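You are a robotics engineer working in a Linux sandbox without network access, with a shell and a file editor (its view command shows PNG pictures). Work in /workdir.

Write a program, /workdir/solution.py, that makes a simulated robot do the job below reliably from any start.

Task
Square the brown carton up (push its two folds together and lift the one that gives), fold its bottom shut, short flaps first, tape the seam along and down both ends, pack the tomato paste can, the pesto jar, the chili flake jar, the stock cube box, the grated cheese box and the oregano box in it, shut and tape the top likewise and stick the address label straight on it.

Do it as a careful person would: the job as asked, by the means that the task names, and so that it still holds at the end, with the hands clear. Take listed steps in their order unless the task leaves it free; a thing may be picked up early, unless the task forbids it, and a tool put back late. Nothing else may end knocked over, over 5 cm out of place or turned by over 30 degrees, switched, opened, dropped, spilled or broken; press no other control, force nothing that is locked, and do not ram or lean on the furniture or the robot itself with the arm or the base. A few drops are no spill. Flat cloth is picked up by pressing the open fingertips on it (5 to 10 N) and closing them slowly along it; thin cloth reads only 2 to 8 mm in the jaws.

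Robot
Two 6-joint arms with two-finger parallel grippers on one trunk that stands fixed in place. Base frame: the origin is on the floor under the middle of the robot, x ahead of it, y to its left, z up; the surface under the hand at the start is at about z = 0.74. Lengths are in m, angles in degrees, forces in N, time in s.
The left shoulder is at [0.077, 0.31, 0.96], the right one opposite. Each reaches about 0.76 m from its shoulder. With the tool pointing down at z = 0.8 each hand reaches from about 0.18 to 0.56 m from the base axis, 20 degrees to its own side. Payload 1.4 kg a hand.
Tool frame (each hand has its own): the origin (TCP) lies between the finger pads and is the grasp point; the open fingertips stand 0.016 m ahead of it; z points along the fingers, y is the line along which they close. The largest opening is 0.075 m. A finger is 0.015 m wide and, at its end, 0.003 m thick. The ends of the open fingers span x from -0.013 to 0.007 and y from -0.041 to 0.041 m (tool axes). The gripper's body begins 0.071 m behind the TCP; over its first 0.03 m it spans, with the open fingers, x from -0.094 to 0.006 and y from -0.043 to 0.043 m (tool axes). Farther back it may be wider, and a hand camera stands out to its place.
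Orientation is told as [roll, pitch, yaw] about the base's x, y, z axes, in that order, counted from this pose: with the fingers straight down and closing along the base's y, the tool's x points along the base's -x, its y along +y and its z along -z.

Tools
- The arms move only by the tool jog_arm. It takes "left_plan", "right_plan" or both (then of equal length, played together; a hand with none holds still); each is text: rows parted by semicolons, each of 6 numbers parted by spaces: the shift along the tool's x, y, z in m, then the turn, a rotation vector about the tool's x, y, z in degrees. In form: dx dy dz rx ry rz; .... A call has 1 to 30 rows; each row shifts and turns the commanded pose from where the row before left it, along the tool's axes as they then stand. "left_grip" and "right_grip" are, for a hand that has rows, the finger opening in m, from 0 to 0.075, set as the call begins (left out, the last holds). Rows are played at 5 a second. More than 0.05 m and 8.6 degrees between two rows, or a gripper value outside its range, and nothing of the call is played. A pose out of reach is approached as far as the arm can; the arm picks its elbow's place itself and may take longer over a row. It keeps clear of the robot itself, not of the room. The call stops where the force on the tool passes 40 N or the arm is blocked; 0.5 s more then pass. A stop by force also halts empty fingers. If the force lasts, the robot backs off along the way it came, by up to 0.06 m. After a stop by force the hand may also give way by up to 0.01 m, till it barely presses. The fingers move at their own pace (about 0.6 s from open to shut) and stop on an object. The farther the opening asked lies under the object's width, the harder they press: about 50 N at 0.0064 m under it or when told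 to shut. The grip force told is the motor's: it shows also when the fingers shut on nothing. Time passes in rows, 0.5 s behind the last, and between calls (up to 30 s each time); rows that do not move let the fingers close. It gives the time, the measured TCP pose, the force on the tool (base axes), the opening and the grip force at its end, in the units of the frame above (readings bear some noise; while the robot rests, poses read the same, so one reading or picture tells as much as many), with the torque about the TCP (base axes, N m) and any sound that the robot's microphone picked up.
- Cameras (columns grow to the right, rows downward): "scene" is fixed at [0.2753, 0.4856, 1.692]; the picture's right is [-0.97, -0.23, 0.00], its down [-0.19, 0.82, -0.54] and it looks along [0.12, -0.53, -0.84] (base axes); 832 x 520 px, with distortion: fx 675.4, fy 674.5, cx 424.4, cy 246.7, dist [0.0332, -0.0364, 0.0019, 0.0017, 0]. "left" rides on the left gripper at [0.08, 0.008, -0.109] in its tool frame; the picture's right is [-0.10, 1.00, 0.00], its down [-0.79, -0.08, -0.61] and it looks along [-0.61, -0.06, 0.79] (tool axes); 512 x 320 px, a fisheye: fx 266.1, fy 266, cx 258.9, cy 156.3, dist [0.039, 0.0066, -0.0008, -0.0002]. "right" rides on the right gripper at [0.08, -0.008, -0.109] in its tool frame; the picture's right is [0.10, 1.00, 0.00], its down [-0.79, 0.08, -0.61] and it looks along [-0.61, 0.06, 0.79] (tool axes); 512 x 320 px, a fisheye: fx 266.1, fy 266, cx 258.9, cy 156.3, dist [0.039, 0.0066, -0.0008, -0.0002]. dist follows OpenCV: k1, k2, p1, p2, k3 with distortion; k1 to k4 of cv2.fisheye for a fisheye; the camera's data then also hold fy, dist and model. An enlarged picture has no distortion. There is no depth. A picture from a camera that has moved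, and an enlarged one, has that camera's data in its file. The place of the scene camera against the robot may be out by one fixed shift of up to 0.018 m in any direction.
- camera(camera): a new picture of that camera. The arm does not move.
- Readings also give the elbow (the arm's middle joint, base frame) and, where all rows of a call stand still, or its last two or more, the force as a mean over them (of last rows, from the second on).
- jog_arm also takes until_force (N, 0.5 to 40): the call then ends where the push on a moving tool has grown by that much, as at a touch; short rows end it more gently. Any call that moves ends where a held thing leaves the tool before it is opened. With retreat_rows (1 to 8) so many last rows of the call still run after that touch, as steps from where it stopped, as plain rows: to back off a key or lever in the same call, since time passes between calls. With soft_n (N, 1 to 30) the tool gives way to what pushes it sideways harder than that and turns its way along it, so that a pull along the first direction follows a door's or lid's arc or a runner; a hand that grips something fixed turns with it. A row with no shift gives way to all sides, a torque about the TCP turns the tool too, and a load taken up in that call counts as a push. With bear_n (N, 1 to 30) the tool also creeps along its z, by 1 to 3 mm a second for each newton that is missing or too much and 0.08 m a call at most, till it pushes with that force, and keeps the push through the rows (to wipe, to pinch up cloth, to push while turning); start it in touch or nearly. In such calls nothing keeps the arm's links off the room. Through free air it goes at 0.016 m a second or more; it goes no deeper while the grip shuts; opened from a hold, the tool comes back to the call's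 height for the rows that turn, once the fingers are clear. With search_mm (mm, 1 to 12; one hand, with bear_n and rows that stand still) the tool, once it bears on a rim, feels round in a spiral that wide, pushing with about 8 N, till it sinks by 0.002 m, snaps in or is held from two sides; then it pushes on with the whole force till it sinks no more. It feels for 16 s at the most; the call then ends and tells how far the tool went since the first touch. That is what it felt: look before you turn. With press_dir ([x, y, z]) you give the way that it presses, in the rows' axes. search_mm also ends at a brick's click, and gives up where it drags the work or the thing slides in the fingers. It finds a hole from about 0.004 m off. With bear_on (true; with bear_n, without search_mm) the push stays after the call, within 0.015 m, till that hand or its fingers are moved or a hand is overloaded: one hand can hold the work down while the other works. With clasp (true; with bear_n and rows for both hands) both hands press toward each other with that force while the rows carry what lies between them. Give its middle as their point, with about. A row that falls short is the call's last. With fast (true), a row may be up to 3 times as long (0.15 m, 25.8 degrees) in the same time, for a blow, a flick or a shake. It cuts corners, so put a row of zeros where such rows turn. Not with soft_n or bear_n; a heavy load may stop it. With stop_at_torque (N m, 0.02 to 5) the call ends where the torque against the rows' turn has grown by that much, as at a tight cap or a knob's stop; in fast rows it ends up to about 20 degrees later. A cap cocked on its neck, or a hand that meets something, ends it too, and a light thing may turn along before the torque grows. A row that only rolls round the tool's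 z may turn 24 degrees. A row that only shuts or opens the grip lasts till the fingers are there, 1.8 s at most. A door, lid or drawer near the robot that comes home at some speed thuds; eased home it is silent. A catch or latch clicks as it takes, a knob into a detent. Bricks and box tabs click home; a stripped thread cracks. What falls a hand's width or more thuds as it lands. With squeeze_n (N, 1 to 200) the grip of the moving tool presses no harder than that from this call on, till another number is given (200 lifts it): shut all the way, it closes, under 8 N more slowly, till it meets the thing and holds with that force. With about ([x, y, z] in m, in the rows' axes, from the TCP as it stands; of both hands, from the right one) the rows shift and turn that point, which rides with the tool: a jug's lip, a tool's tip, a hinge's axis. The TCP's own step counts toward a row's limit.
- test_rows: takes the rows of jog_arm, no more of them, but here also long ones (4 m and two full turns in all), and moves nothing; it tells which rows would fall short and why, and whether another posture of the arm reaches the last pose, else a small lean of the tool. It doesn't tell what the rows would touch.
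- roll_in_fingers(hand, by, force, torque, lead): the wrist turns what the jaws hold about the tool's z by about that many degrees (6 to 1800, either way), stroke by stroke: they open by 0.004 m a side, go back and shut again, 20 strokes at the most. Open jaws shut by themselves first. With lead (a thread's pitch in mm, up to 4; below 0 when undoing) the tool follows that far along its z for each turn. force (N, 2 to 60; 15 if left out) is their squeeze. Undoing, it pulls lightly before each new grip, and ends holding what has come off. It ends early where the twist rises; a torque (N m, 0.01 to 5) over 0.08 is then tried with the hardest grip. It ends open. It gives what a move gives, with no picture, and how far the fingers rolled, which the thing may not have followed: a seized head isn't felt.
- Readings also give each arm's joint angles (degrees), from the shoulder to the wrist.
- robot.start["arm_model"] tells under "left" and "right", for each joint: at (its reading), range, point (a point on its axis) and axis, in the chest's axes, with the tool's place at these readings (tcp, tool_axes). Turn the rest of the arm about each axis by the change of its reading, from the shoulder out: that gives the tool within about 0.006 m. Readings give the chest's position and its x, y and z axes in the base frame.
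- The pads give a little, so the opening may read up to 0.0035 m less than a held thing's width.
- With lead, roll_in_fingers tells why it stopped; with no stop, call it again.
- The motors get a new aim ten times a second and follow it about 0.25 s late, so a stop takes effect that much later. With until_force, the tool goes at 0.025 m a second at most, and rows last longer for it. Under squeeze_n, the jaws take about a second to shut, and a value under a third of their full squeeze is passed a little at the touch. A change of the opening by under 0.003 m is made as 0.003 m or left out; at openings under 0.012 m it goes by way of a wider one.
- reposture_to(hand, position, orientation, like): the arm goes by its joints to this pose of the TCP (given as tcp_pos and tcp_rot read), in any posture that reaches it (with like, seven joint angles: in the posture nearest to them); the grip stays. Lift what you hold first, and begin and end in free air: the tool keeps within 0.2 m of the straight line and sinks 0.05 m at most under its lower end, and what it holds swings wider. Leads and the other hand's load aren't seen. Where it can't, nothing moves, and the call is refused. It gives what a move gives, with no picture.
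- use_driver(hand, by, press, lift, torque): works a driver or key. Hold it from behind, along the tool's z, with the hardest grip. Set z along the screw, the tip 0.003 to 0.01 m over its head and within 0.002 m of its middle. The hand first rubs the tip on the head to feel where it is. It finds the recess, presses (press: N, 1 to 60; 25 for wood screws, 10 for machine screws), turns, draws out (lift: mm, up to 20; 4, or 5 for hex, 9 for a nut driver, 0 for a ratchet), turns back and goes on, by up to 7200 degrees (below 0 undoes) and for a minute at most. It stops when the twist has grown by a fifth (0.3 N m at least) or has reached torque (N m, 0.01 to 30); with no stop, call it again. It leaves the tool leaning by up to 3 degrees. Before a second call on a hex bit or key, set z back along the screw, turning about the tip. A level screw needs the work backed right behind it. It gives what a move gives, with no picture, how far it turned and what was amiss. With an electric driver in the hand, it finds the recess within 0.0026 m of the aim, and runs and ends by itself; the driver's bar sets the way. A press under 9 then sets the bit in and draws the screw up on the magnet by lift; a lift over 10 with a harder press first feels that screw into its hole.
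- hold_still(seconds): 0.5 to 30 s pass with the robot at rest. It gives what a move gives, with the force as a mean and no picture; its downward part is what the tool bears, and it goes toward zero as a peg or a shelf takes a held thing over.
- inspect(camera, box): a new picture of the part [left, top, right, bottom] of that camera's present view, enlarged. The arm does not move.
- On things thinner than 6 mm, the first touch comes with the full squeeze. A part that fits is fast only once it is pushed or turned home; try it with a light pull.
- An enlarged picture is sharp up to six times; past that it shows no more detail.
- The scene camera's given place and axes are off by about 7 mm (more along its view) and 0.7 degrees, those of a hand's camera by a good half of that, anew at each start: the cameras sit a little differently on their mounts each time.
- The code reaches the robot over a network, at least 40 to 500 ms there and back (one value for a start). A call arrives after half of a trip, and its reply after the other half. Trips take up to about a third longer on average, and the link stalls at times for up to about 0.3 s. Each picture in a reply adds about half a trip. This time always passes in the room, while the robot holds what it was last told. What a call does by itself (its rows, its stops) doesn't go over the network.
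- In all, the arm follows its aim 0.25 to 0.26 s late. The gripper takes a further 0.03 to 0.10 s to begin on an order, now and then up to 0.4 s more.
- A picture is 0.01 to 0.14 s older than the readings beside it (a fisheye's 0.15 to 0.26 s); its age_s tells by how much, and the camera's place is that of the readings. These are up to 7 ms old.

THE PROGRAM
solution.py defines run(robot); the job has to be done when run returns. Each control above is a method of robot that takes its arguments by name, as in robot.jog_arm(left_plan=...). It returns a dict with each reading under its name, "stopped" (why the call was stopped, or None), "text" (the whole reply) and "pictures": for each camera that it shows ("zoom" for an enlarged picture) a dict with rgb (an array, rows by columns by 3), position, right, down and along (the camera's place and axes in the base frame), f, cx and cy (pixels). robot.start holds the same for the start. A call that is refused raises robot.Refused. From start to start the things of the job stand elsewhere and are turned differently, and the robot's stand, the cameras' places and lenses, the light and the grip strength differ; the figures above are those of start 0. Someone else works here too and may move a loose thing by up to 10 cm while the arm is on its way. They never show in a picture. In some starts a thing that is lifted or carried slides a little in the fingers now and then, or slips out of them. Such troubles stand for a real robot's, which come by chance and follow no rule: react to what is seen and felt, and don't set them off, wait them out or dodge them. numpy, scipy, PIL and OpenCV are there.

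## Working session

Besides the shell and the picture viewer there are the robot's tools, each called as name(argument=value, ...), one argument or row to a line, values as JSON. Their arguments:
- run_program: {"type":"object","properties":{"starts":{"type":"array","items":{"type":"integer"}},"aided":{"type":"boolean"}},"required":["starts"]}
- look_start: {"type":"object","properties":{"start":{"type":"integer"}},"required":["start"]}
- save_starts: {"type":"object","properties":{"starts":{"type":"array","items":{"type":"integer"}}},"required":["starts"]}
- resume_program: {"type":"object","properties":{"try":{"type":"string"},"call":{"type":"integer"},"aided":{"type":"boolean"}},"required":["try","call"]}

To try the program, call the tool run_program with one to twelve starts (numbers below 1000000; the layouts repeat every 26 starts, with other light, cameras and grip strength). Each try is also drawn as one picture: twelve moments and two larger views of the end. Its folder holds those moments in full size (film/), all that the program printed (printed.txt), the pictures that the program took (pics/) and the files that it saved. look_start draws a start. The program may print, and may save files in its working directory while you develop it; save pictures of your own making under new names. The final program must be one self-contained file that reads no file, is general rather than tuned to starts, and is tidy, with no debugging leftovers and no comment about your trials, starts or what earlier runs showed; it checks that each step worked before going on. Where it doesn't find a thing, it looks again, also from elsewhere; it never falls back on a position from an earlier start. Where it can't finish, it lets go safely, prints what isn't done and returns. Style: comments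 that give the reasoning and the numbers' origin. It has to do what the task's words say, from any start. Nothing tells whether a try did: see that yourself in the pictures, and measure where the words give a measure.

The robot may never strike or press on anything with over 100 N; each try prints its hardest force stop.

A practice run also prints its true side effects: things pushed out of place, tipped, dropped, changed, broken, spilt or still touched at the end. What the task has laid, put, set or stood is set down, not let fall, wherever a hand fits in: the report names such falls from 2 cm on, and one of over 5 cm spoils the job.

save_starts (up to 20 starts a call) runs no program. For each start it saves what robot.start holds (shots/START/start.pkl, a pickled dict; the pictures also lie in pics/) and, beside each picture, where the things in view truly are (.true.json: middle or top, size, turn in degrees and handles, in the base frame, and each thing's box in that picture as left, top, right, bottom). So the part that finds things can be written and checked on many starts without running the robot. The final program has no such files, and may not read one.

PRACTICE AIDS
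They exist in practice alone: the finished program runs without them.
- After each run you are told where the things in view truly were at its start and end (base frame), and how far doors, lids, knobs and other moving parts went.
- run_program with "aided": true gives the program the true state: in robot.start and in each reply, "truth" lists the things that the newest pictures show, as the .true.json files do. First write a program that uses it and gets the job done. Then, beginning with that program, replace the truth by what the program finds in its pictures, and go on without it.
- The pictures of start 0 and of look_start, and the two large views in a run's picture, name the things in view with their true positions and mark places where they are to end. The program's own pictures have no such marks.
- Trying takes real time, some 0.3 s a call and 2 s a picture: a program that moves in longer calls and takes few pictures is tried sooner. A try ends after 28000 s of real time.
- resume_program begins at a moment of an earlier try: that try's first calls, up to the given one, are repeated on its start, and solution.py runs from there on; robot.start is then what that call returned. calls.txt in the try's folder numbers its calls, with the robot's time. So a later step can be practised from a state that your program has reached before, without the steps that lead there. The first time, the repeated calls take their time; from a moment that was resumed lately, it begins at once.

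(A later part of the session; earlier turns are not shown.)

```bash
cd /workdir; ls; ls exp src; wc -l src/*.py; cat mk.sh; cat src/kin.py
```

```text
dev.py
dry.py
exp
last.sh
mk.sh
mk0.sh
pics
runs
shots
show.sh
solution.py
src
start0
tmp
tools_montage.py
exp:
base0.py
dev1.py
e1.py
e10.py
e11.py
e12.py
e13.py
e14.py
e15.py
e16.py
e17.py
e2.py
e3.py
e4.py
e5.py
e6.py
e7.py
e8.py
e9.py
f1.py
f2.py
f3.py
f4.py
f5.py
f6.py
g0.py
steps0.py

src:
body.py
bot.py
cam.py
fit.py
job.py
kin.py
plan.py
see.py
shape.py
   61 src/body.py
  260 src/bot.py
   81 src/cam.py
   82 src/fit.py
  259 src/job.py
  171 src/kin.py
   75 src/plan.py
  147 src/see.py
   85 src/shape.py
 1221 total
#!/bin/bash
cd /workdir; cat src/{kin,cam,shape,fit,body,bot,see,plan,job}.py "$@" > solution.py
import itertools
import math
import numpy as np
import cv2
from scipy.spatial.transform import Rotation
from scipy.optimize import least_squares
from scipy.spatial.distance import cdist

X, Y, Z = np.eye(3)
DOWN = np.diag([-1.0, 1.0, -1.0])      # tool axes with the fingers straight down
HANDS = ('left', 'right')
LEFT, RIGHT = HANDS
SIDE = {LEFT: 1.0, RIGHT: -1.0}
OTHER = {LEFT: RIGHT, RIGHT: LEFT}


def vec(*a):
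    return np.array(a, float)


def unit(v):
    v = np.asarray(v, float)
    return v / np.linalg.norm(v, axis=-1, keepdims=True)


def rot(axis, deg):
    return from_rotvec(unit(axis) * deg)


def rotvec(R):
    return np.degrees(cv2.Rodrigues(np.ascontiguousarray(R))[0][:, 0])


def from_rotvec(v):
    return cv2.Rodrigues(np.radians(np.asarray(v, float)))[0]


def wrap(deg, period=360.0):
    return (deg + period / 2) % period - period / 2


def pose(p, R=None):
    T = np.eye(4)
    T[:3, 3] = p
    if R is not None:
        T[:3, :3] = R
    return T


def inv(T):
    return pose(-T[:3, :3].T @ T[:3, 3], T[:3, :3].T)


def apply(T, p):
    return np.asarray(p, float) @ T[:3, :3].T + T[:3, 3]


def shifted(T, d):
    return pose(T[:3, 3] + np.asarray(d, float), T[:3, :3])


def turned(T, axis, deg, about):
    R = rot(axis, deg)
    return pose(R @ (T[:3, 3] - about) + about, R @ T[:3, :3])


def axes(z, x=None, y=None):
    """Tool axes from the finger direction z and, roughly, the tool's x or y."""
    z = unit(z)
    if x is None:
        x = np.cross(y, z)
    x = unit(x - z * np.dot(x, z))
    return np.column_stack([x, np.cross(z, x), z])


def rpy_to_axes(rpy):
    return Rotation.from_euler('xyz', rpy, degrees=True).as_matrix() @ DOWN


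def axes_to_rpy(R):
    return Rotation.from_matrix(R @ DOWN.T).as_euler('xyz', degrees=True)


def blend(A, B, s):
    return pose(A[:3, 3] + s * (B[:3, 3] - A[:3, 3]),
                A[:3, :3] @ from_rotvec(s * rotvec(A[:3, :3].T @ B[:3, :3])))


# Arm geometry: robot.start["arm_model"] unwound to the readings (0, 0, 90, 0, 90, 0), base frame.
Q_ZERO = vec(0, 0, 90, 0, 90, 0)
Q_LOW = vec(-148, -88, 2, -88, 2, -118)
Q_HIGH = vec(173, 118, 175, 88, 178, 118)
UPPER_ARM, FOREARM, FOREARM_BEND = 0.264, math.hypot(0.245, 0.06), math.atan2(0.06, 0.245)
WRIST_LINK = 0.074
WRIST_IN_TOOL = vec(-0.044, 0, -0.1664)


def joint_lines(hand):
    s = SIDE[hand]
    y = 0.3 * s
    points = np.array([[0.06, y, 0.919], [0.08, y, 0.96], [0.08, y, 1.224], [0.325, y, 1.284],
                       [0.399, y, 1.284], [0.399, y, 1.284]])
    return points, np.array([-s * Z, Y, Y, Y, s * Z, -s * X])


def link_frames(hand, q):
    """How each of the six links has moved from the zero posture, and the tool's pose."""
    points, dirs = joint_lines(hand)
    T, frames = np.eye(4), []
    for p, a, dq in zip(points, dirs, np.asarray(q, float) - Q_ZERO):
        R = from_rotvec(a * dq)
        T = T @ pose(p - R @ p, R)
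        frames.append(T)
    return frames, T @ pose([0.5654, 0.3 * SIDE[hand], 1.24], np.column_stack([-Z, Y, X]))


def forward(hand, q):
    return link_frames(hand, q)[1]


def inverse(hand, T):
    """Joint angles (elbow up) that put the tool at T, limits not applied; too far bends the elbow backward."""
    s = SIDE[hand]
    w = apply(T, WRIST_IN_TOOL) - [0.06, 0.3 * s, 0.96]
    heading = math.atan2(w[1], w[0])
    c, n = math.cos(heading), math.sin(heading)
    R = np.array([[c, n, 0], [-n, c, 0], [0, 0, 1]]) @ T[:3, :3]
    yaw = math.asin(max(-1.0, min(1.0, R[1, 2])))
    pitch = math.atan2(-R[2, 2], R[0, 2])
    a = math.hypot(w[0], w[1]) - 0.02 - WRIST_LINK * math.cos(pitch)
    b = w[2] + WRIST_LINK * math.sin(pitch)
    cos_elbow = (a * a + b * b - UPPER_ARM ** 2 - FOREARM ** 2) / (2 * UPPER_ARM * FOREARM)
    elbow = math.acos(max(cos_elbow, -1.0)) if cos_elbow <= 1 else -math.sqrt(2 * (cos_elbow - 1))
    lean = math.atan2(a, b) - math.atan2(FOREARM * math.sin(elbow), UPPER_ARM + FOREARM * math.cos(elbow))
    elbow += FOREARM_BEND
    up = vec(math.sin(pitch), 0, math.cos(pitch))
    roll = math.atan2(R[:, 1] @ up, -R[:, 0] @ up)
    return np.degrees([-s * heading, lean, elbow, wrap(pitch - lean - elbow + math.pi / 2, 2 * math.pi),
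                       math.pi / 2 + s * yaw, -s * roll])


def joint_margin(q):
    """Degrees left to the nearest joint limit; each 2 mm that the arm can still stretch count as one."""
    bend = math.radians(q[2]) - FOREARM_BEND
    stretch = math.copysign((UPPER_ARM + FOREARM) * (1 - math.cos(bend / 2)), bend)
    return min((q - Q_LOW).min(), (Q_HIGH - q).min(), 500 * stretch - 1)


def joint_axes(hand, frames):
    """A point on each joint's axis and its direction, for links that stand at frames."""
    points, dirs = joint_lines(hand)
    F = np.array(frames)
    return np.einsum('nij,nj->ni', F[:, :3, :3], points) + F[:, :3, 3], np.einsum('nij,nj->ni', F[:, :3, :3], dirs)


def jacobian(hand, q, point):
    """Rows: speed of a point that rides with the tool, then the tool's turning speed, per joint (rad)."""
    points, dirs = joint_axes(hand, link_frames(hand, q)[0])
    return np.vstack([np.cross(dirs, point - points).T, dirs.T])


def weight_torques(hand, q):
    """Torque of the arm's own weight about each joint (N m), from rough link masses."""
    frames = link_frames(hand, q)[0]
    points, dirs = joint_axes(hand, frames)
    y = 0.3 * SIDE[hand]
    masses = vec(0, 1.4, 1.0, 0.45, 0.4, 0.7)
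    centres = ([0, y, 0], [0.08, y, 1.09], [0.2, y, 1.275], [0.385, y, 1.3], [0.41, y, 1.284], [0.47, y, 1.275])
    moments = np.array([m * apply(F, c) for m, F, c in zip(masses, frames, centres)])
    levers = np.cumsum(moments[::-1], 0)[::-1] - np.cumsum(masses[::-1])[::-1, None] * points
    return -9.81 * (dirs[:, 0] * levers[:, 1] - dirs[:, 1] * levers[:, 0])
```

```bash
cd /workdir; cat src/cam.py src/shape.py src/fit.py src/body.py
```

```text
class View:
    """One picture with its camera model; T is the camera's pose (right, down, along) in the base frame."""

    def __init__(self, pic):
        self.rgb = np.ascontiguousarray(pic['rgb'])
        self.smooth = cv2.GaussianBlur(self.rgb.astype(np.float32), (0, 0), 0.7)
        self.h, self.w = self.rgb.shape[:2]
        U, _, Vt = np.linalg.svd(np.column_stack([pic['right'], pic['down'], pic['along']]))
        self.T = pose(pic['position'], U @ Vt)
        self.f = vec(pic['f'], pic.get('fy', pic['f']))
        self.c = vec(pic['cx'], pic['cy'])
        self.hidden = np.zeros((self.h, self.w), np.uint8)
        self.model = pic.get('model')
        self.dist = np.asarray(pic.get('dist', np.zeros(5)), float)

    def _distort(self, xy):
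        if self.model != 'radial':
            return xy
        k1, k2, p1, p2, k3 = self.dist
        x, y = xy[..., 0], xy[..., 1]
        r2 = np.minimum(x * x + y * y, 1.2)
        k = 1 + r2 * (k1 + r2 * (k2 + r2 * k3))
        return np.stack([x * k + 2 * p1 * x * y + p2 * (r2 + 2 * x * x),
                         y * k + p1 * (r2 + 2 * y * y) + 2 * p2 * x * y], -1)

    def _bend(self, angle):
        a2 = angle * angle
        k = self.dist
        return 1 + a2 * (k[0] + a2 * (k[1] + a2 * (k[2] + a2 * k[3])))

    def project(self, points, T=None):
        p = apply(inv(self.T if T is None else T), points)
        if self.model == 'fisheye':
            r = np.maximum(np.hypot(p[..., 0], p[..., 1]), 1e-9)
            angle = np.minimum(np.arctan2(r, p[..., 2]), 1.8)
            xy = p[..., :2] * (angle * self._bend(angle) / r)[..., None]
        else:
            xy = self._distort(p[..., :2] / np.maximum(p[..., 2:], 1e-3))
        return xy * self.f + self.c

    def rays(self, pixels, T=None):
        seen = (np.asarray(pixels, float) - self.c) / self.f
        if self.model == 'fisheye':
            r = np.maximum(np.linalg.norm(seen, axis=-1), 1e-9)
            angle = r
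            for _ in range(8):
                angle = r / self._bend(angle)
            d = np.concatenate([seen * (np.sin(angle) / r)[..., None], np.cos(angle)[..., None]], -1)
        else:
            xy = seen
            for _ in range(8):
                xy = xy + seen - self._distort(xy)
            d = unit(np.concatenate([xy, np.ones_like(xy[..., :1])], -1))
        return d @ (self.T if T is None else T)[:3, :3].T

    def on_plane(self, pixels, height):
        d = self.rays(pixels)
        return self.T[:3, 3] + d * ((height - self.T[2, 3]) / d[..., 2])[..., None]

    def inside(self, pixels, border=0):
        u, v = pixels[..., 0], pixels[..., 1]
        return (u >= border) & (v >= border) & (u <= self.w - 1 - border) & (v <= self.h - 1 - border)

    def sample(self, pixels, image=None):
        m = np.asarray(pixels, np.float32)
        return cv2.remap(self.rgb if image is None else image, m[..., 0], m[..., 1], cv2.INTER_LINEAR)

    def hide(self, balls):
        """Mark the pixels that these balls (the robot) may cover."""
        local = apply(inv(self.T), balls[:, :3])
        distance = np.linalg.norm(local, axis=1)
        seen = (local[:, 2] > 0.3 * distance) & (distance > balls[:, 3] + 0.06)
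        for p, r, d in zip(self.project(balls[seen, :3]), balls[seen, 3], distance[seen]):
            cv2.circle(self.hidden, (int(p[0]), int(p[1])), int(self.f[0] * (r + 0.007) / d), 1, -1)

    def visible(self, pixels):
        u = np.clip(pixels[..., 0], 0, self.w - 1).astype(int)
        v = np.clip(pixels[..., 1], 0, self.h - 1).astype(int)
        return self.inside(pixels, 2) & (self.hidden[v, u] == 0)


# The carton, between its creases: length, width, height, flap length, board thickness.
LENGTH, WIDTH, HEIGHT, FLAP, BOARD = 0.24, 0.17, 0.101, 0.085, 0.0035
TABLE = 0.74
WALLS = ('front', 'left', 'back', 'right')


def carton_panels(T, shear=90.0, flaps=None):
    """The twelve panels as (pose, half sizes).

    T is the middle of the squared carton: x along it to the left wall, y from the front wall to the
    back wall, z from the bottom to the top.  flaps maps (wall, -1 bottom or +1 top) to degrees folded in.
    """
    a = math.radians(shear)
    lean = WIDTH * vec(-math.cos(a), math.sin(a), 0)
    left, right = vec(LENGTH, -WIDTH, 0) / 2, vec(-LENGTH, -WIDTH, 0) / 2
    panels = []
    for wall, p, q in zip(WALLS, (right, left, left + lean, right + lean), (left, left + lean, right + lean, right)):
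        span = np.linalg.norm(q - p)
        along = (q - p) / span
        inward = np.cross(Z, along)
        middle = (p + q) / 2 - inward * BOARD / 2
        half_height = HEIGHT / 2 - (BOARD if wall in ('left', 'right') else 0)
        panels.append((T @ pose(middle, np.column_stack([along, inward, Z])), vec(span / 2, BOARD / 2, half_height)))
        for end in (-1, 1):
            b = math.radians((flaps or {}).get((wall, end), 0.0))
            out = end * Z * math.cos(b) + inward * math.sin(b)
            frame = pose(middle + end * half_height * Z + out * FLAP / 2,
                         np.column_stack([along, np.cross(out, along), out]))
            panels.append((T @ frame, vec(span / 2 - 0.003, BOARD / 2, FLAP / 2)))
    return panels


def lying(x, y, phi):
    """Pose of the carton on its front wall (middle at x, y), its bottom towards the robot."""
    return pose([x, y, TABLE + BOARD + WIDTH / 2], rot(Z, phi) @ np.column_stack([Y, Z, X]))


def ray_hits(origin, rays, boxes):
    """Distance along each ray to the first box (infinite where it meets none)."""
    nearest = np.full(len(rays), np.inf)
    for T, half in boxes:
        o = (origin - T[:3, 3]) @ T[:3, :3]
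        d = rays @ T[:3, :3]
        d = np.where(np.abs(d) < 1e-9, 1e-9, d)
        t0, t1 = (-half - o) / d, (half - o) / d
        enter, leave = np.minimum(t0, t1).max(1), np.maximum(t0, t1).min(1)
        nearest = np.where((enter < leave) & (enter > 0), np.minimum(nearest, enter), nearest)
    return nearest


def outline(view, camera, boxes, spacing=0.008):
    """Points of the boxes' outline in a view: box numbers, places in those boxes, pixels, outward normals."""
    owner, local, step = [], [], []
    for i, (_, half) in enumerate(boxes):
        for k in range(3):
            count = int(2 * half[k] / spacing)
            for s1, s2 in ((1, 1), (1, -1), (-1, 1), (-1, -1)) if count else ():
                p = np.tile(half * np.roll([0, s1, s2], k), (count, 1))
                p[:, k] = half[k] * ((np.arange(count) + 0.5) * 2 / count - 1)
                owner += [i] * count
                local.append(p)
                step.append(np.tile(np.eye(3)[k] * 1e-3, (count, 1)))
    owner, local, step = np.array(owner), np.vstack(local), np.vstack(step)
    world = placed(boxes, owner, local)
    pixels = view.project(world, camera)
    tangent = view.project(placed(boxes, owner, local + step), camera) - pixels
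    keep = view.visible(pixels) & (np.linalg.norm(tangent, axis=1) > 0.1)
    owner, local, pixels, tangent = owner[keep], local[keep], pixels[keep], tangent[keep]
    normals = unit(tangent[:, ::-1] * [1, -1])

    def covered(offset):
        return np.isfinite(ray_hits(camera[:3, 3], view.rays(pixels + offset * normals, camera), boxes))

    # Slots a few pixels wide show nothing of the background, so the outside must be clear for some way.
    ahead, behind = covered(0.15), covered(-0.15)
    keep = (ahead != behind) & ~np.where(ahead, covered(-5), covered(5))
    normals = np.where(ahead[:, None], -normals, normals)
    return owner[keep], local[keep], pixels[keep], normals[keep]


def placed(boxes, owner, local):
    frames = np.array([T for T, _ in boxes])[owner]
    return np.einsum('nij,nj->ni', frames[:, :3, :3], local) + frames[:, :3, 3]


def card_edge(view, pixels, normals, reach):
    """How much each place along the normals looks like brown card ending in front of something pale."""
    s = np.arange(-reach - 6, reach + 6.01, 0.5)
    places = pixels[:, None] + s[None, :, None] * normals[:, None]
    colour = np.log(view.sample(places, view.smooth) + 8)
    warm = colour[..., 0] - colour[..., 2]          # card reads 0.8 to 1.0, the table 0.2 to 0.35
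    blue = np.exp(colour[..., 2])
    rise = (blue[:, 14:-10] - blue[:, 10:-14]) / blue[:, 16:-8]
    score = np.clip(rise, 0, 1) * (warm[:, :-24] > 0.58) * (warm[:, 18:-6] < 0.55)
    return score * view.visible(places[:, 12:-12])


def fit_outline(views, model, x0, sigma, reaches=(40, 12, 5, 3), edge=card_edge, extra=None, start=None):
    """Fit parameters x so that a model's outline lies on the edges seen.

    model(x) gives the boxes and a camera pose for each view; sigma is how far x may lie from x0;
    extra(x) gives further misfits, in units of their errors.
    Returns x, its covariance and, per view, the share of outline points that found an edge.
    """
    x0, sigma = np.asarray(x0, float), np.asarray(sigma, float)
    x, rng = x0 if start is None else start, np.random.default_rng(0)
    for reach in reaches:
        boxes, cameras = model(x)
        seen = [outline(v, c, boxes) for v, c in zip(views, cameras)]
        if sum(len(s[0]) for s in seen) < 12:
            return x, np.diag(sigma ** 2), [0.0] * len(views)
        columns = []
        for step in np.diag(sigma * 0.01):
            moved, cameras = model(x + step)
            columns.append(np.concatenate([((v.project(placed(moved, o, p), c) - px) * n).sum(1)
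                                           for v, c, (o, p, px, n) in zip(views, cameras, seen)]) * 100)
        J = np.column_stack(columns)
        score = np.vstack([edge(v, s[2], s[3], reach) for v, s in zip(views, seen) if len(s[0])])
        here = (x - x0) / sigma
        if reach > 15:
            x = x + sigma * vote(J, score, here, rng)
            continue
        offset, strength = peaks(score)
        found = strength > 0.12
        move, prior, pull = np.zeros(len(x)), np.eye(len(x)), -here
        if extra:
            misfit = extra(x)
            K = np.column_stack([(extra(x + step) - misfit) * 100 for step in np.diag(sigma * 0.01)])
            prior, pull = prior + K.T @ K, pull - K.T @ misfit
        for scale in (reach / 2, reach / 4, max(reach / 8, 0.5)):
            weight = found / (1 + ((offset - J @ move) / scale) ** 2) ** 2
            # Neighbouring points share their errors, so each counts as if it were good to 2 pixels only.
            H = J.T @ (J * weight[:, None]) / 4 + prior
            move = np.linalg.solve(H, J.T @ (weight * offset) / 4 + pull)
        x = x + sigma * move
    good = found & (np.abs(offset - J @ move) < 1.5)
    parts = np.split(good, np.cumsum([len(s[0]) for s in seen])[:-1])
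    return x, np.linalg.inv(H) * np.outer(sigma, sigma), [p.sum() / max(len(p), 1) for p in parts]


def peaks(score):
    """Place (pixels from the middle) and height of each row's best edge, nearer ones preferred."""
    middle = (score.shape[1] - 1) / 2
    i = np.argmax(score * (1 - 0.4 * np.abs(np.arange(score.shape[1]) - middle) / middle), 1)
    window = np.clip(i[:, None] + np.arange(-3, 4), 0, score.shape[1] - 1)
    near = np.take_along_axis(score, window, 1)
    top = near.max(1)
    weight = np.maximum(near - 0.5 * top[:, None], 0) + 1e-9
    return ((window * weight).sum(1) / weight.sum(1) - middle) / 2, top


def vote(J, score, here, rng):
    """Coarse search: the step (in sigmas) that lays most outline points near an edge."""
    rows = np.arange(len(score))[::max(1, len(score) // 250)]
    middle = (score.shape[1] - 1) // 2
    hit = (score[rows] > 0.12).astype(np.float32)
    tries = rng.normal(size=(3000, J.shape[1])) - here
    for width, spread in ((14, 0.35), (8, 0.15), (4, 0.06), (2, 0.0)):
        soft = cv2.blur(cv2.dilate(hit, np.ones((1, 2 * width + 1))), (2 * width + 1, 1))
        soft[:, [0, -1]] = 0
        place = np.clip(np.rint(2 * tries @ J[rows].T).astype(int) + middle, 0, 2 * middle)
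        merit = soft[np.arange(len(rows)), place].mean(1) - 0.003 * ((tries + here) ** 2).sum(1)
        best = tries[np.argsort(-merit)[:20]]
        tries = np.vstack([best, np.repeat(best, 60, 0) + spread * rng.normal(size=(1200, J.shape[1]))])
    return best[0]


OPEN = 0.075
TIP = vec(0.001, 0, 0.016)          # middle of the fingertips' end edge, tool frame


def finger_balls():
    """One finger as small balls (x, y outward from its pad, z, radius), measured on enlarged pictures."""
    balls = []
    for z in (0.0145, 0.008, 0.0, -0.008, -0.016, -0.024, -0.032, -0.04, -0.048):
        rear = np.interp(-z, (-0.016, 0.015, 0.03, 0.042), (-0.005, -0.04, -0.06, -0.095))
        thick = np.interp(-z, (-0.016, 0.045), (0.003, 0.024))
        for x in np.linspace(0.007, rear, int((0.007 - rear) / 0.009) + 2):
            radius = thick * np.interp(x, (rear, 0.007), (0.6, 1)) / 2
            balls.append((np.clip(x, rear + radius, 0.007 - radius), radius, z, radius))
    return np.array(balls)


FINGER = finger_balls()
# Rail plate, motor, the camera's stalk and the camera (tool frame).
PALM = np.array([(x, y, -0.067, 0.013) for x in np.linspace(-0.083, -0.005, 6) for y in np.linspace(-0.03, 0.03, 5)]
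                + [(-0.044, 0, z, 0.032) for z in np.arange(-0.1, -0.17, -0.015)]
                + [(x, 0, -0.125, 0.007) for x in np.arange(-0.005, 0.07, 0.01)]
                + [(0.08, 0, -0.115, 0.019)])
# Link number, place in the zero posture (x, z) and radius.
LINKS = np.array([(1, 0.08, 1.05, 0.05), (1, 0.08, 1.14, 0.05), (2, 0.08, 1.224, 0.055), (2, 0.14, 1.28, 0.045),
                  (2, 0.2, 1.284, 0.042), (2, 0.26, 1.284, 0.042), (3, 0.325, 1.284, 0.048), (3, 0.36, 1.325, 0.04),
                  (3, 0.399, 1.34, 0.043), (4, 0.399, 1.284, 0.042)])


def hand_balls(gap):
    fingers = [FINGER * [1, s, 1, 1] + [0, s * gap / 2, 0, 0] for s in (-1, 1)]
    return np.vstack(fingers + [PALM])


def arm_balls(hand, T, gap, load=None):
    """The arm with its tool at T as balls in the base frame; load is what it holds, in the tool frame."""
    frames = link_frames(hand, inverse(hand, T))[0]
    links = [(*apply(frames[int(i)], [x, 0.3 * SIDE[hand], z]), r) for i, x, z, r in LINKS]
    riding = hand_balls(gap) if load is None else np.vstack([hand_balls(gap), load])
    return np.vstack([links, np.column_stack([apply(T, riding[:, :3]), riding[:, 3]])])


def box(centre, size, yaw=0.0):
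    return pose(centre, rot(Z, yaw)), np.asarray(size, float) / 2


def distances(balls, boxes):
    """Distance from each ball to the nearest box; negative where they overlap."""
    frames, half = np.array([T for T, _ in boxes]), np.array([h for _, h in boxes])
    d = np.abs((balls[None, :, :3] - frames[:, None, :3, 3]) @ frames[:, :3, :3]) - half[:, None]
    return (np.linalg.norm(np.maximum(d, 0), axis=2) + np.minimum(d.max(2), 0)).min(0) - balls[:, 3]


def clearance(balls, boxes):
    return distances(balls, boxes).min()


def apart(a, b):
    """Least distance between two sets of balls."""
    return (cdist(a[:, :3], b[:, :3]) - a[:, 3:] - b[:, 3]).min()
```

```bash
cd /workdir; cat src/bot.py src/plan.py
```

```text
class Trouble(Exception):
    """A step did not work out; the message says what was seen or felt."""


STIFFNESS = vec(400, 400, 400, 12, 12, 12)      # N m per rad, command against reading
FLEX = vec(0, 0.05, 0.03, 0.5, 0.5, 0.3)        # degrees per N m, reading against the true joint
GIVE = np.degrees(1 / STIFFNESS) + FLEX
# What calibration may find: six joint offsets (degrees), then shift (m) and turn (degrees) of the
# shoulder and of the camera on the hand.  Means and spreads come from pictures of known things.
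ERROR_MEAN = vec(0, 0, 0, 0, 0, 0, 0.006, 0.002, -0.003, 0, -0.9, 0, 0, 0, 0, 0, 0, 0)
ERROR_SPREAD = vec(0.8, 0.8, 0.8, 2, 2, 2, 0.003, 0.003, 0.002, 0.4, 0.4, 0.1, 0.004, 0.004, 0.004, 0.4, 0.4, 0.4)
NO_FORCE = np.zeros(3)


def small_pose(x):
    return pose(x[:3], from_rotvec(x[3:6]))


def read_pose(reply, hand):
    return pose(reply[hand + '_tcp_pos'], rpy_to_axes(reply[hand + '_tcp_rot']))


class Key:
    """A true tool pose, with the force the tool is to exert there at the point `at` (tool frame)."""

    def __init__(self, T, force=NO_FORCE, at=TIP):
        self.T, self.force, self.at = T, np.asarray(force, float), np.asarray(at, float)

    def towards(self, other, s):
        """The way to another key, on which the point `at` goes straight."""
        R = blend(self.T, other.T, s)[:3, :3]
        point = (1 - s) * apply(self.T, other.at) + s * apply(other.T, other.at)
        return Key(pose(point - R @ other.at, R), self.force + s * (other.force - self.force), other.at)


class Arm:
    """Turns motor readings into true poses and wished poses into motor commands."""

    def __init__(self, hand, start):
        self.hand, self.error = hand, ERROR_MEAN.copy()
        self.mount = inv(read_pose(start, hand)) @ View(start['pictures'][hand]).T
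        self.q = self.aim = inverse(hand, read_pose(start, hand))
        self.gap = self.grip = OPEN
        self.load, self.weight = None, None     # what it holds: balls, and (newtons, place), tool frame
        self.goal = Key(self.tool())

    def shoulder(self, error):
        at = vec(0.06, 0.3 * SIDE[self.hand], 0.92)
        return pose(at) @ small_pose(error[6:12]) @ pose(-at)

    def bent(self):
        """The readings plus what the links yield to their weight and to the load the motors hold."""
        return self.q + FLEX * (weight_torques(self.hand, self.q) + STIFFNESS * np.radians(self.q - self.aim))

    def tool(self, q=None, error=None):
        error = self.error if error is None else error
        return self.shoulder(error) @ forward(self.hand, (self.bent() if q is None else q) + error[:6])

    def camera(self, q=None, error=None):
        error = self.error if error is None else error
        return self.tool(q, error) @ self.mount @ small_pose(error[12:])

    def command(self, key):
        """Motor angles for a key: the soft joints are aimed beyond it by what the forces bend them."""
        q = inverse(self.hand, inv(self.shoulder(self.error)) @ key.T)
        torque = jacobian(self.hand, q, apply(key.T, key.at))[:3].T @ key.force
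        if self.weight:
            torque += self.weight[0] * jacobian(self.hand, q, apply(key.T, self.weight[1]))[2]
        return q - self.error[:6] - FLEX * weight_torques(self.hand, q) + GIVE * torque

    def margin(self, key):
        return joint_margin(self.command(key if isinstance(key, Key) else Key(key)))

    def miss(self, key=None):
        """Where the tool's point is, counted from where the key wants it."""
        key = key or self.goal
        return apply(self.tool(), key.at) - apply(key.T, key.at)

    def balls(self, T=None, gap=None):
        return arm_balls(self.hand, self.goal.T if T is None else T, self.gap if gap is None else gap, self.load)


class Bot:
    """Both arms: moves given as true poses, and pictures with their true cameras."""

    def __init__(self, robot):
        self.robot, self.reply = robot, robot.start
        self.arms = {h: Arm(h, robot.start) for h in HANDS}
        self.scene_error = np.zeros(6)

    def call(self, name, **arguments):
        reply = getattr(self.robot, name)(**arguments)
        if 'left_tcp_pos' in reply:
            self.reply = reply
            for hand, arm in self.arms.items():
                arm.q, arm.gap = inverse(hand, read_pose(reply, hand)), reply[hand + '_finger_gap']
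        return reply

    def picture(self, camera, reply=None):
        view = View((reply or self.call('camera', camera=camera))['pictures'][camera])
        view.hand = camera if camera in HANDS else None
        if view.hand:
            view.q = self.arms[camera].bent()
            view.T = self.arms[camera].camera()
        else:
            view.told = view.T
            view.T = view.told @ small_pose(self.scene_error)
        view.hide(np.vstack([arm.balls(arm.tool()) for arm in self.arms.values()]))
        return view

    def play(self, aims, grips=None, **options):
        """Send motor angles, one set a row; returns why the arms stopped, or None."""
        for hand, grip in (grips or {}).items():
            self.arms[hand].grip = grip
            options[hand + '_grip'] = grip
        for first in range(0, max(map(len, aims.values())), 30):
            for hand, rows in aims.items():
                poses = [forward(hand, q) for q in [self.arms[hand].aim] + rows[first:first + 30]]
                steps = [inv(a) @ b for a, b in zip(poses, poses[1:])]
                options[hand + '_plan'] = ';'.join('%.6f %.6f %.6f %.4f %.4f %.4f' % (*D[:3, 3], *rotvec(D[:3, :3]))
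                                                   for D in steps)
            stopped = self.call('jog_arm', **options)['stopped']
            for hand, rows in aims.items():
                arm = self.arms[hand]
                arm.aim = arm.q if stopped else rows[first:first + 30][-1]
                if stopped:
                    arm.goal = Key(arm.tool())
            if stopped:
                return stopped
        return None

    def follow(self, aims, grips=None, step=0.045, turn=8.0, rest=0, **options):
        """Go through motor angles by the joints, in as many rows as step (m) and turn (degrees) ask."""
        count = max(map(len, aims.values()))
        ways = {h: [self.arms[h].aim] + q + [q[-1]] * (count - len(q)) for h, q in aims.items()}
        rows = {h: [] for h in ways}
        for i in range(count):
            n = 1
            while True:
                parts = {h: np.linspace(w[i], w[i + 1], n + 1) for h, w in ways.items()}
                worst = max(stride(forward(h, a), forward(h, b), step, turn)
                            for h, p in parts.items() for a, b in zip(p, p[1:]))
                if worst <= 1:
                    break
                n = max(n + 1, int(n * worst))
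            for h in rows:
                rows[h] += list(parts[h][1:])
        return self.play({h: r + r[-1:] * rest for h, r in rows.items()}, grips, **options)

    def move(self, paths, grips=None, step=0.02, turn=6.0, rest=0, **options):
        """Go straight from key to key, both hands in step; raises Trouble if they are stopped."""
        count = max(map(len, paths.values()))
        keys = {h: [self.arms[h].goal] + [k if isinstance(k, Key) else Key(k) for k in p + p[-1:] * (count - len(p))]
                for h, p in paths.items()}
        aims = {h: [] for h in keys}
        for i in range(count):
            n = math.ceil(max(max(stride(k[i].T, k[i + 1].T, step, turn),
                                  np.linalg.norm(k[i + 1].force - k[i].force) / 4, 1) for k in keys.values()) - 1e-6)
            for h, k in keys.items():
                for j in range(n):
                    key = k[i].towards(k[i + 1], (j + 1) / n)
                    if self.arms[h].margin(key) < 0.2:
                        raise Trouble('the %s hand cannot reach %s' % (h, np.round(key.T[:3, 3], 2)))
                    aims[h].append(self.arms[h].command(key))
        for h, k in keys.items():
            self.arms[h].goal = k[-1]
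        stopped = self.follow(aims, grips, rest=rest, **options)
        if stopped:
            raise Trouble(stopped)

    def steer(self, paths, limit=0.025, report=None):
        """Go key by key, and aim each beyond its place by what the ones before were missed.

        A newton more than reckoned bends a wrist by up to 5 mm at the fingertip; this takes it out again.
        """
        trims = {h: np.zeros(3) for h in paths}
        for keys in zip(*paths.values()):
            self.move({h: [Key(shifted(k.T, trims[h]), k.force, k.at)] for h, k in zip(paths, keys)})
            for hand, key in zip(paths, keys):
                trim = trims[hand] - 0.8 * self.arms[hand].miss(key)
                trims[hand] = trim * min(1.0, limit / (np.linalg.norm(trim) + 1e-9))
            if report:
                report([mm(self.arms[h].miss(k)) for h, k in zip(paths, keys)])

    def travel(self, goals, obstacles, grips=None, room=0.025, rest=0):
        """Go by the joints to far poses, round the obstacles and the other arm."""
        ways = {h: self.route(h, T, obstacles, room, (grips or {}).get(h)) for h, T in goals.items()}
        if len(goals) == 2 and not (all(ways.values()) and self.pass_each_other(ways)):
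            for hand in sorted(goals, key=lambda h: ways[h] is None):
                self.travel({hand: goals[hand]}, obstacles, grips and {h: grips[h] for h in grips if h == hand}, room, rest)
            return
        for hand, way in ways.items():
            if way is None:
                raise Trouble('no free way for the %s hand to %s' % (hand, np.round(goals[hand][:3, 3], 2)))
        for hand, T in goals.items():
            self.arms[hand].goal = Key(T)
        stopped = self.follow({h: [self.arms[h].command(Key(T)) for T in w[1:]] for h, w in ways.items()}, grips, rest=rest)
        if stopped:
            raise Trouble(stopped)

    def pass_each_other(self, ways):
        count = max(map(len, ways.values()))
        padded = {h: w + w[-1:] * (count - len(w)) for h, w in ways.items()}
        for i in range(count - 1):
            legs = [[self.arms[h].balls(T) for T in joint_leg(h, w[i], w[i + 1], 12)] for h, w in padded.items()]
            if min(apart(a, b) for a, b in zip(*legs)) < 0.02:
                return False
        return True

    def route(self, hand, goal, obstacles, room, grip=None):
        """Poses to pass through, or None.  Near its ends a way may be as tight as those ends are."""
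        arm, other = self.arms[hand], self.arms[OTHER[hand]].balls()
        start, gap = arm.goal.T, max(arm.gap, grip or 0)
        if arm.margin(goal) < 0.5:
            return None

        def free(T):
            balls = arm.balls(T, gap)
            return min(clearance(balls, obstacles), apart(balls, other))

        ends = [(T[:3, 3], free(T)) for T in (start, goal)]

        def open_leg(A, B):
            return all(free(T) >= min([room] + [c - 0.002 + 0.15 * np.linalg.norm(T[:3, 3] - p) for p, c in ends])
                       for T in joint_leg(hand, A, B))

        rng = np.random.default_rng(0)
        trees = [[start]], [[goal]]
        for attempt in range(700):
            near, far = trees[attempt % 2], trees[1 - attempt % 2]
            if attempt:
                way = near[rng.integers(len(near))] if attempt > 120 else near[0]
                T = way[-1]
                shift = rng.normal(size=3) * 0.05 + rng.uniform(0, 0.12) * Z - rng.uniform(0, 0.06) * T[:3, 2]
                T = pose(T[:3, 3] + shift, from_rotvec(rng.normal(size=3) * 10 - rng.uniform(0, 20) * Y) @ T[:3, :3])
                if len(way) > 3 or arm.margin(T) < 3 or free(T) < room or not open_leg(way[-1], T):
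                    continue
                near.append(way + [T])
            here = inverse(hand, near[-1][-1])
            for way in sorted(far, key=lambda w: len(w) * 30 + np.abs(inverse(hand, w[-1]) - here).max())[:5]:
                if open_leg(near[-1][-1], way[-1]):
                    return (near[-1] + way[::-1])[::1 - 2 * (attempt % 2)]
        return None

    def wait(self, seconds):
        self.call('hold_still', seconds=seconds)


def stride(A, B, step, turn):
    """How many rows of that size lie between two poses."""
    D = inv(A) @ B
    return max(np.linalg.norm(D[:3, 3]) / step, np.linalg.norm(rotvec(D[:3, :3])) / turn)


def joint_leg(hand, A, B, count=None):
    qa, qb = inverse(hand, A), inverse(hand, B)
    count = count or int(max(np.abs(qb - qa) / vec(2.5, 2.5, 2.5, 4, 4, 8))) + 2
    return [forward(hand, q) for q in np.linspace(qa, qb, count)]


class Touch:
    """One moment of a fingertip's push: where, which way, the force, and how the things stand then."""

    def __init__(self, point, push, force, boxes, turn=np.eye(3)):
        self.point, self.push, self.force = np.asarray(point, float), unit(push), np.asarray(force, float)
        self.boxes, self.turn = boxes, turn


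TIP_CORNERS = vec([0.007, 0.003, 0.016], [0.007, -0.003, 0.016], [-0.005, 0.003, 0.016], [-0.005, -0.003, 0.016])
ORIENTATIONS = Rotation.random(12000, random_state=0).as_matrix()


def key_at(point, R, at, force=NO_FORCE):
    return Key(pose(point - R @ at, R), force, at)


def fingertip_keys(arm, touches, obstacles, follow=(0.0,), avoid=None, slant=(0, 90), near=0.012):
    """Keys for the shut fingertips along the touches, and how good they are (1 is ample, under 0 fails).

    The hand may turn by a share (one of `follow`) of what the touched thing turns.  Of all orientations
    the one is taken that keeps farthest from joint limits, obstacles and the rest of the touched thing.
    """
    probes = [touches[i] for i in sorted(set(np.rint(np.linspace(0, len(touches) - 1, 6)).astype(int)))]
    hand = hand_balls(0.0)
    away = np.linalg.norm(hand[:, :3] - TIP, axis=1)

    def keys(R, share, some):
        frames = [from_rotvec(share * rotvec(t.turn)) @ R for t in some]
        at = TIP_CORNERS[np.argmax(TIP_CORNERS @ sum(F.T @ t.push for F, t in zip(frames, some)))]
        return [key_at(t.point, F, at, t.force) for F, t in zip(frames, some)]

    def merit(R, share, floor):
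        way, worst = keys(R, share, probes), 2.0
        for key, touch in zip(way, probes):
            angle = math.degrees(math.acos(min(1.0, key.T[:3, 2] @ touch.push)))
            worst = min(worst, joint_margin(inverse(arm.hand, key.T)) / 14, 1 + (angle - slant[0]) / 10, 1 + (slant[1] - angle) / 20)
            if worst <= floor:
                return worst
        for key, touch in zip(way, probes):
            balls = arm.balls(key.T, 0.0)
            # The hand has to fit in a cone that stands on the contact, with a fifth of the distance to spare.
            spare = distances(balls[len(LINKS):][:len(hand)], touch.boxes)[away > near] / np.minimum(away[away > near], 0.1)
            worst = min(worst, spare.min() / 0.2, (clearance(balls, obstacles) - 0.004) / 0.02, arm.margin(key) / 10,
                        clearance(balls[:len(LINKS)], touch.boxes) / 0.03,
                        2.0 if avoid is None else (apart(balls, avoid) - 0.015) / 0.03)
            if worst <= floor:
                return worst
        return worst

    return search_orientation(merit, follow, lambda R, share: keys(R, share, touches),
                              ORIENTATIONS[ORIENTATIONS[:, :, 2] @ probes[len(probes) // 2].push > 0.1])


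def search_orientation(merit, variants, result, candidates):
    """The best of the candidates and variants by merit(R, variant, floor), then bettered by small steps."""
    best = (-1.0, candidates[0], variants[0])
    for i, R in enumerate(candidates):
        variant = variants[i % len(variants)]
        value = merit(R, variant, best[0])
        if value > best[0]:
            best = (value, R, variant)
    rng = np.random.default_rng(0)
    for spread in np.linspace(10, 1.5, 120):
        R, variant = from_rotvec(rng.normal(size=3) * spread) @ best[1], best[2]
        value = merit(R, variant, best[0])
        if value > best[0]:
            best = (value, R, variant)
    return result(*best[1:]), best[0]


def eased(key, shift=NO_FORCE):
    """The key without its force, and shifted."""
    return Key(shifted(key.T, shift), NO_FORCE, key.at)
```

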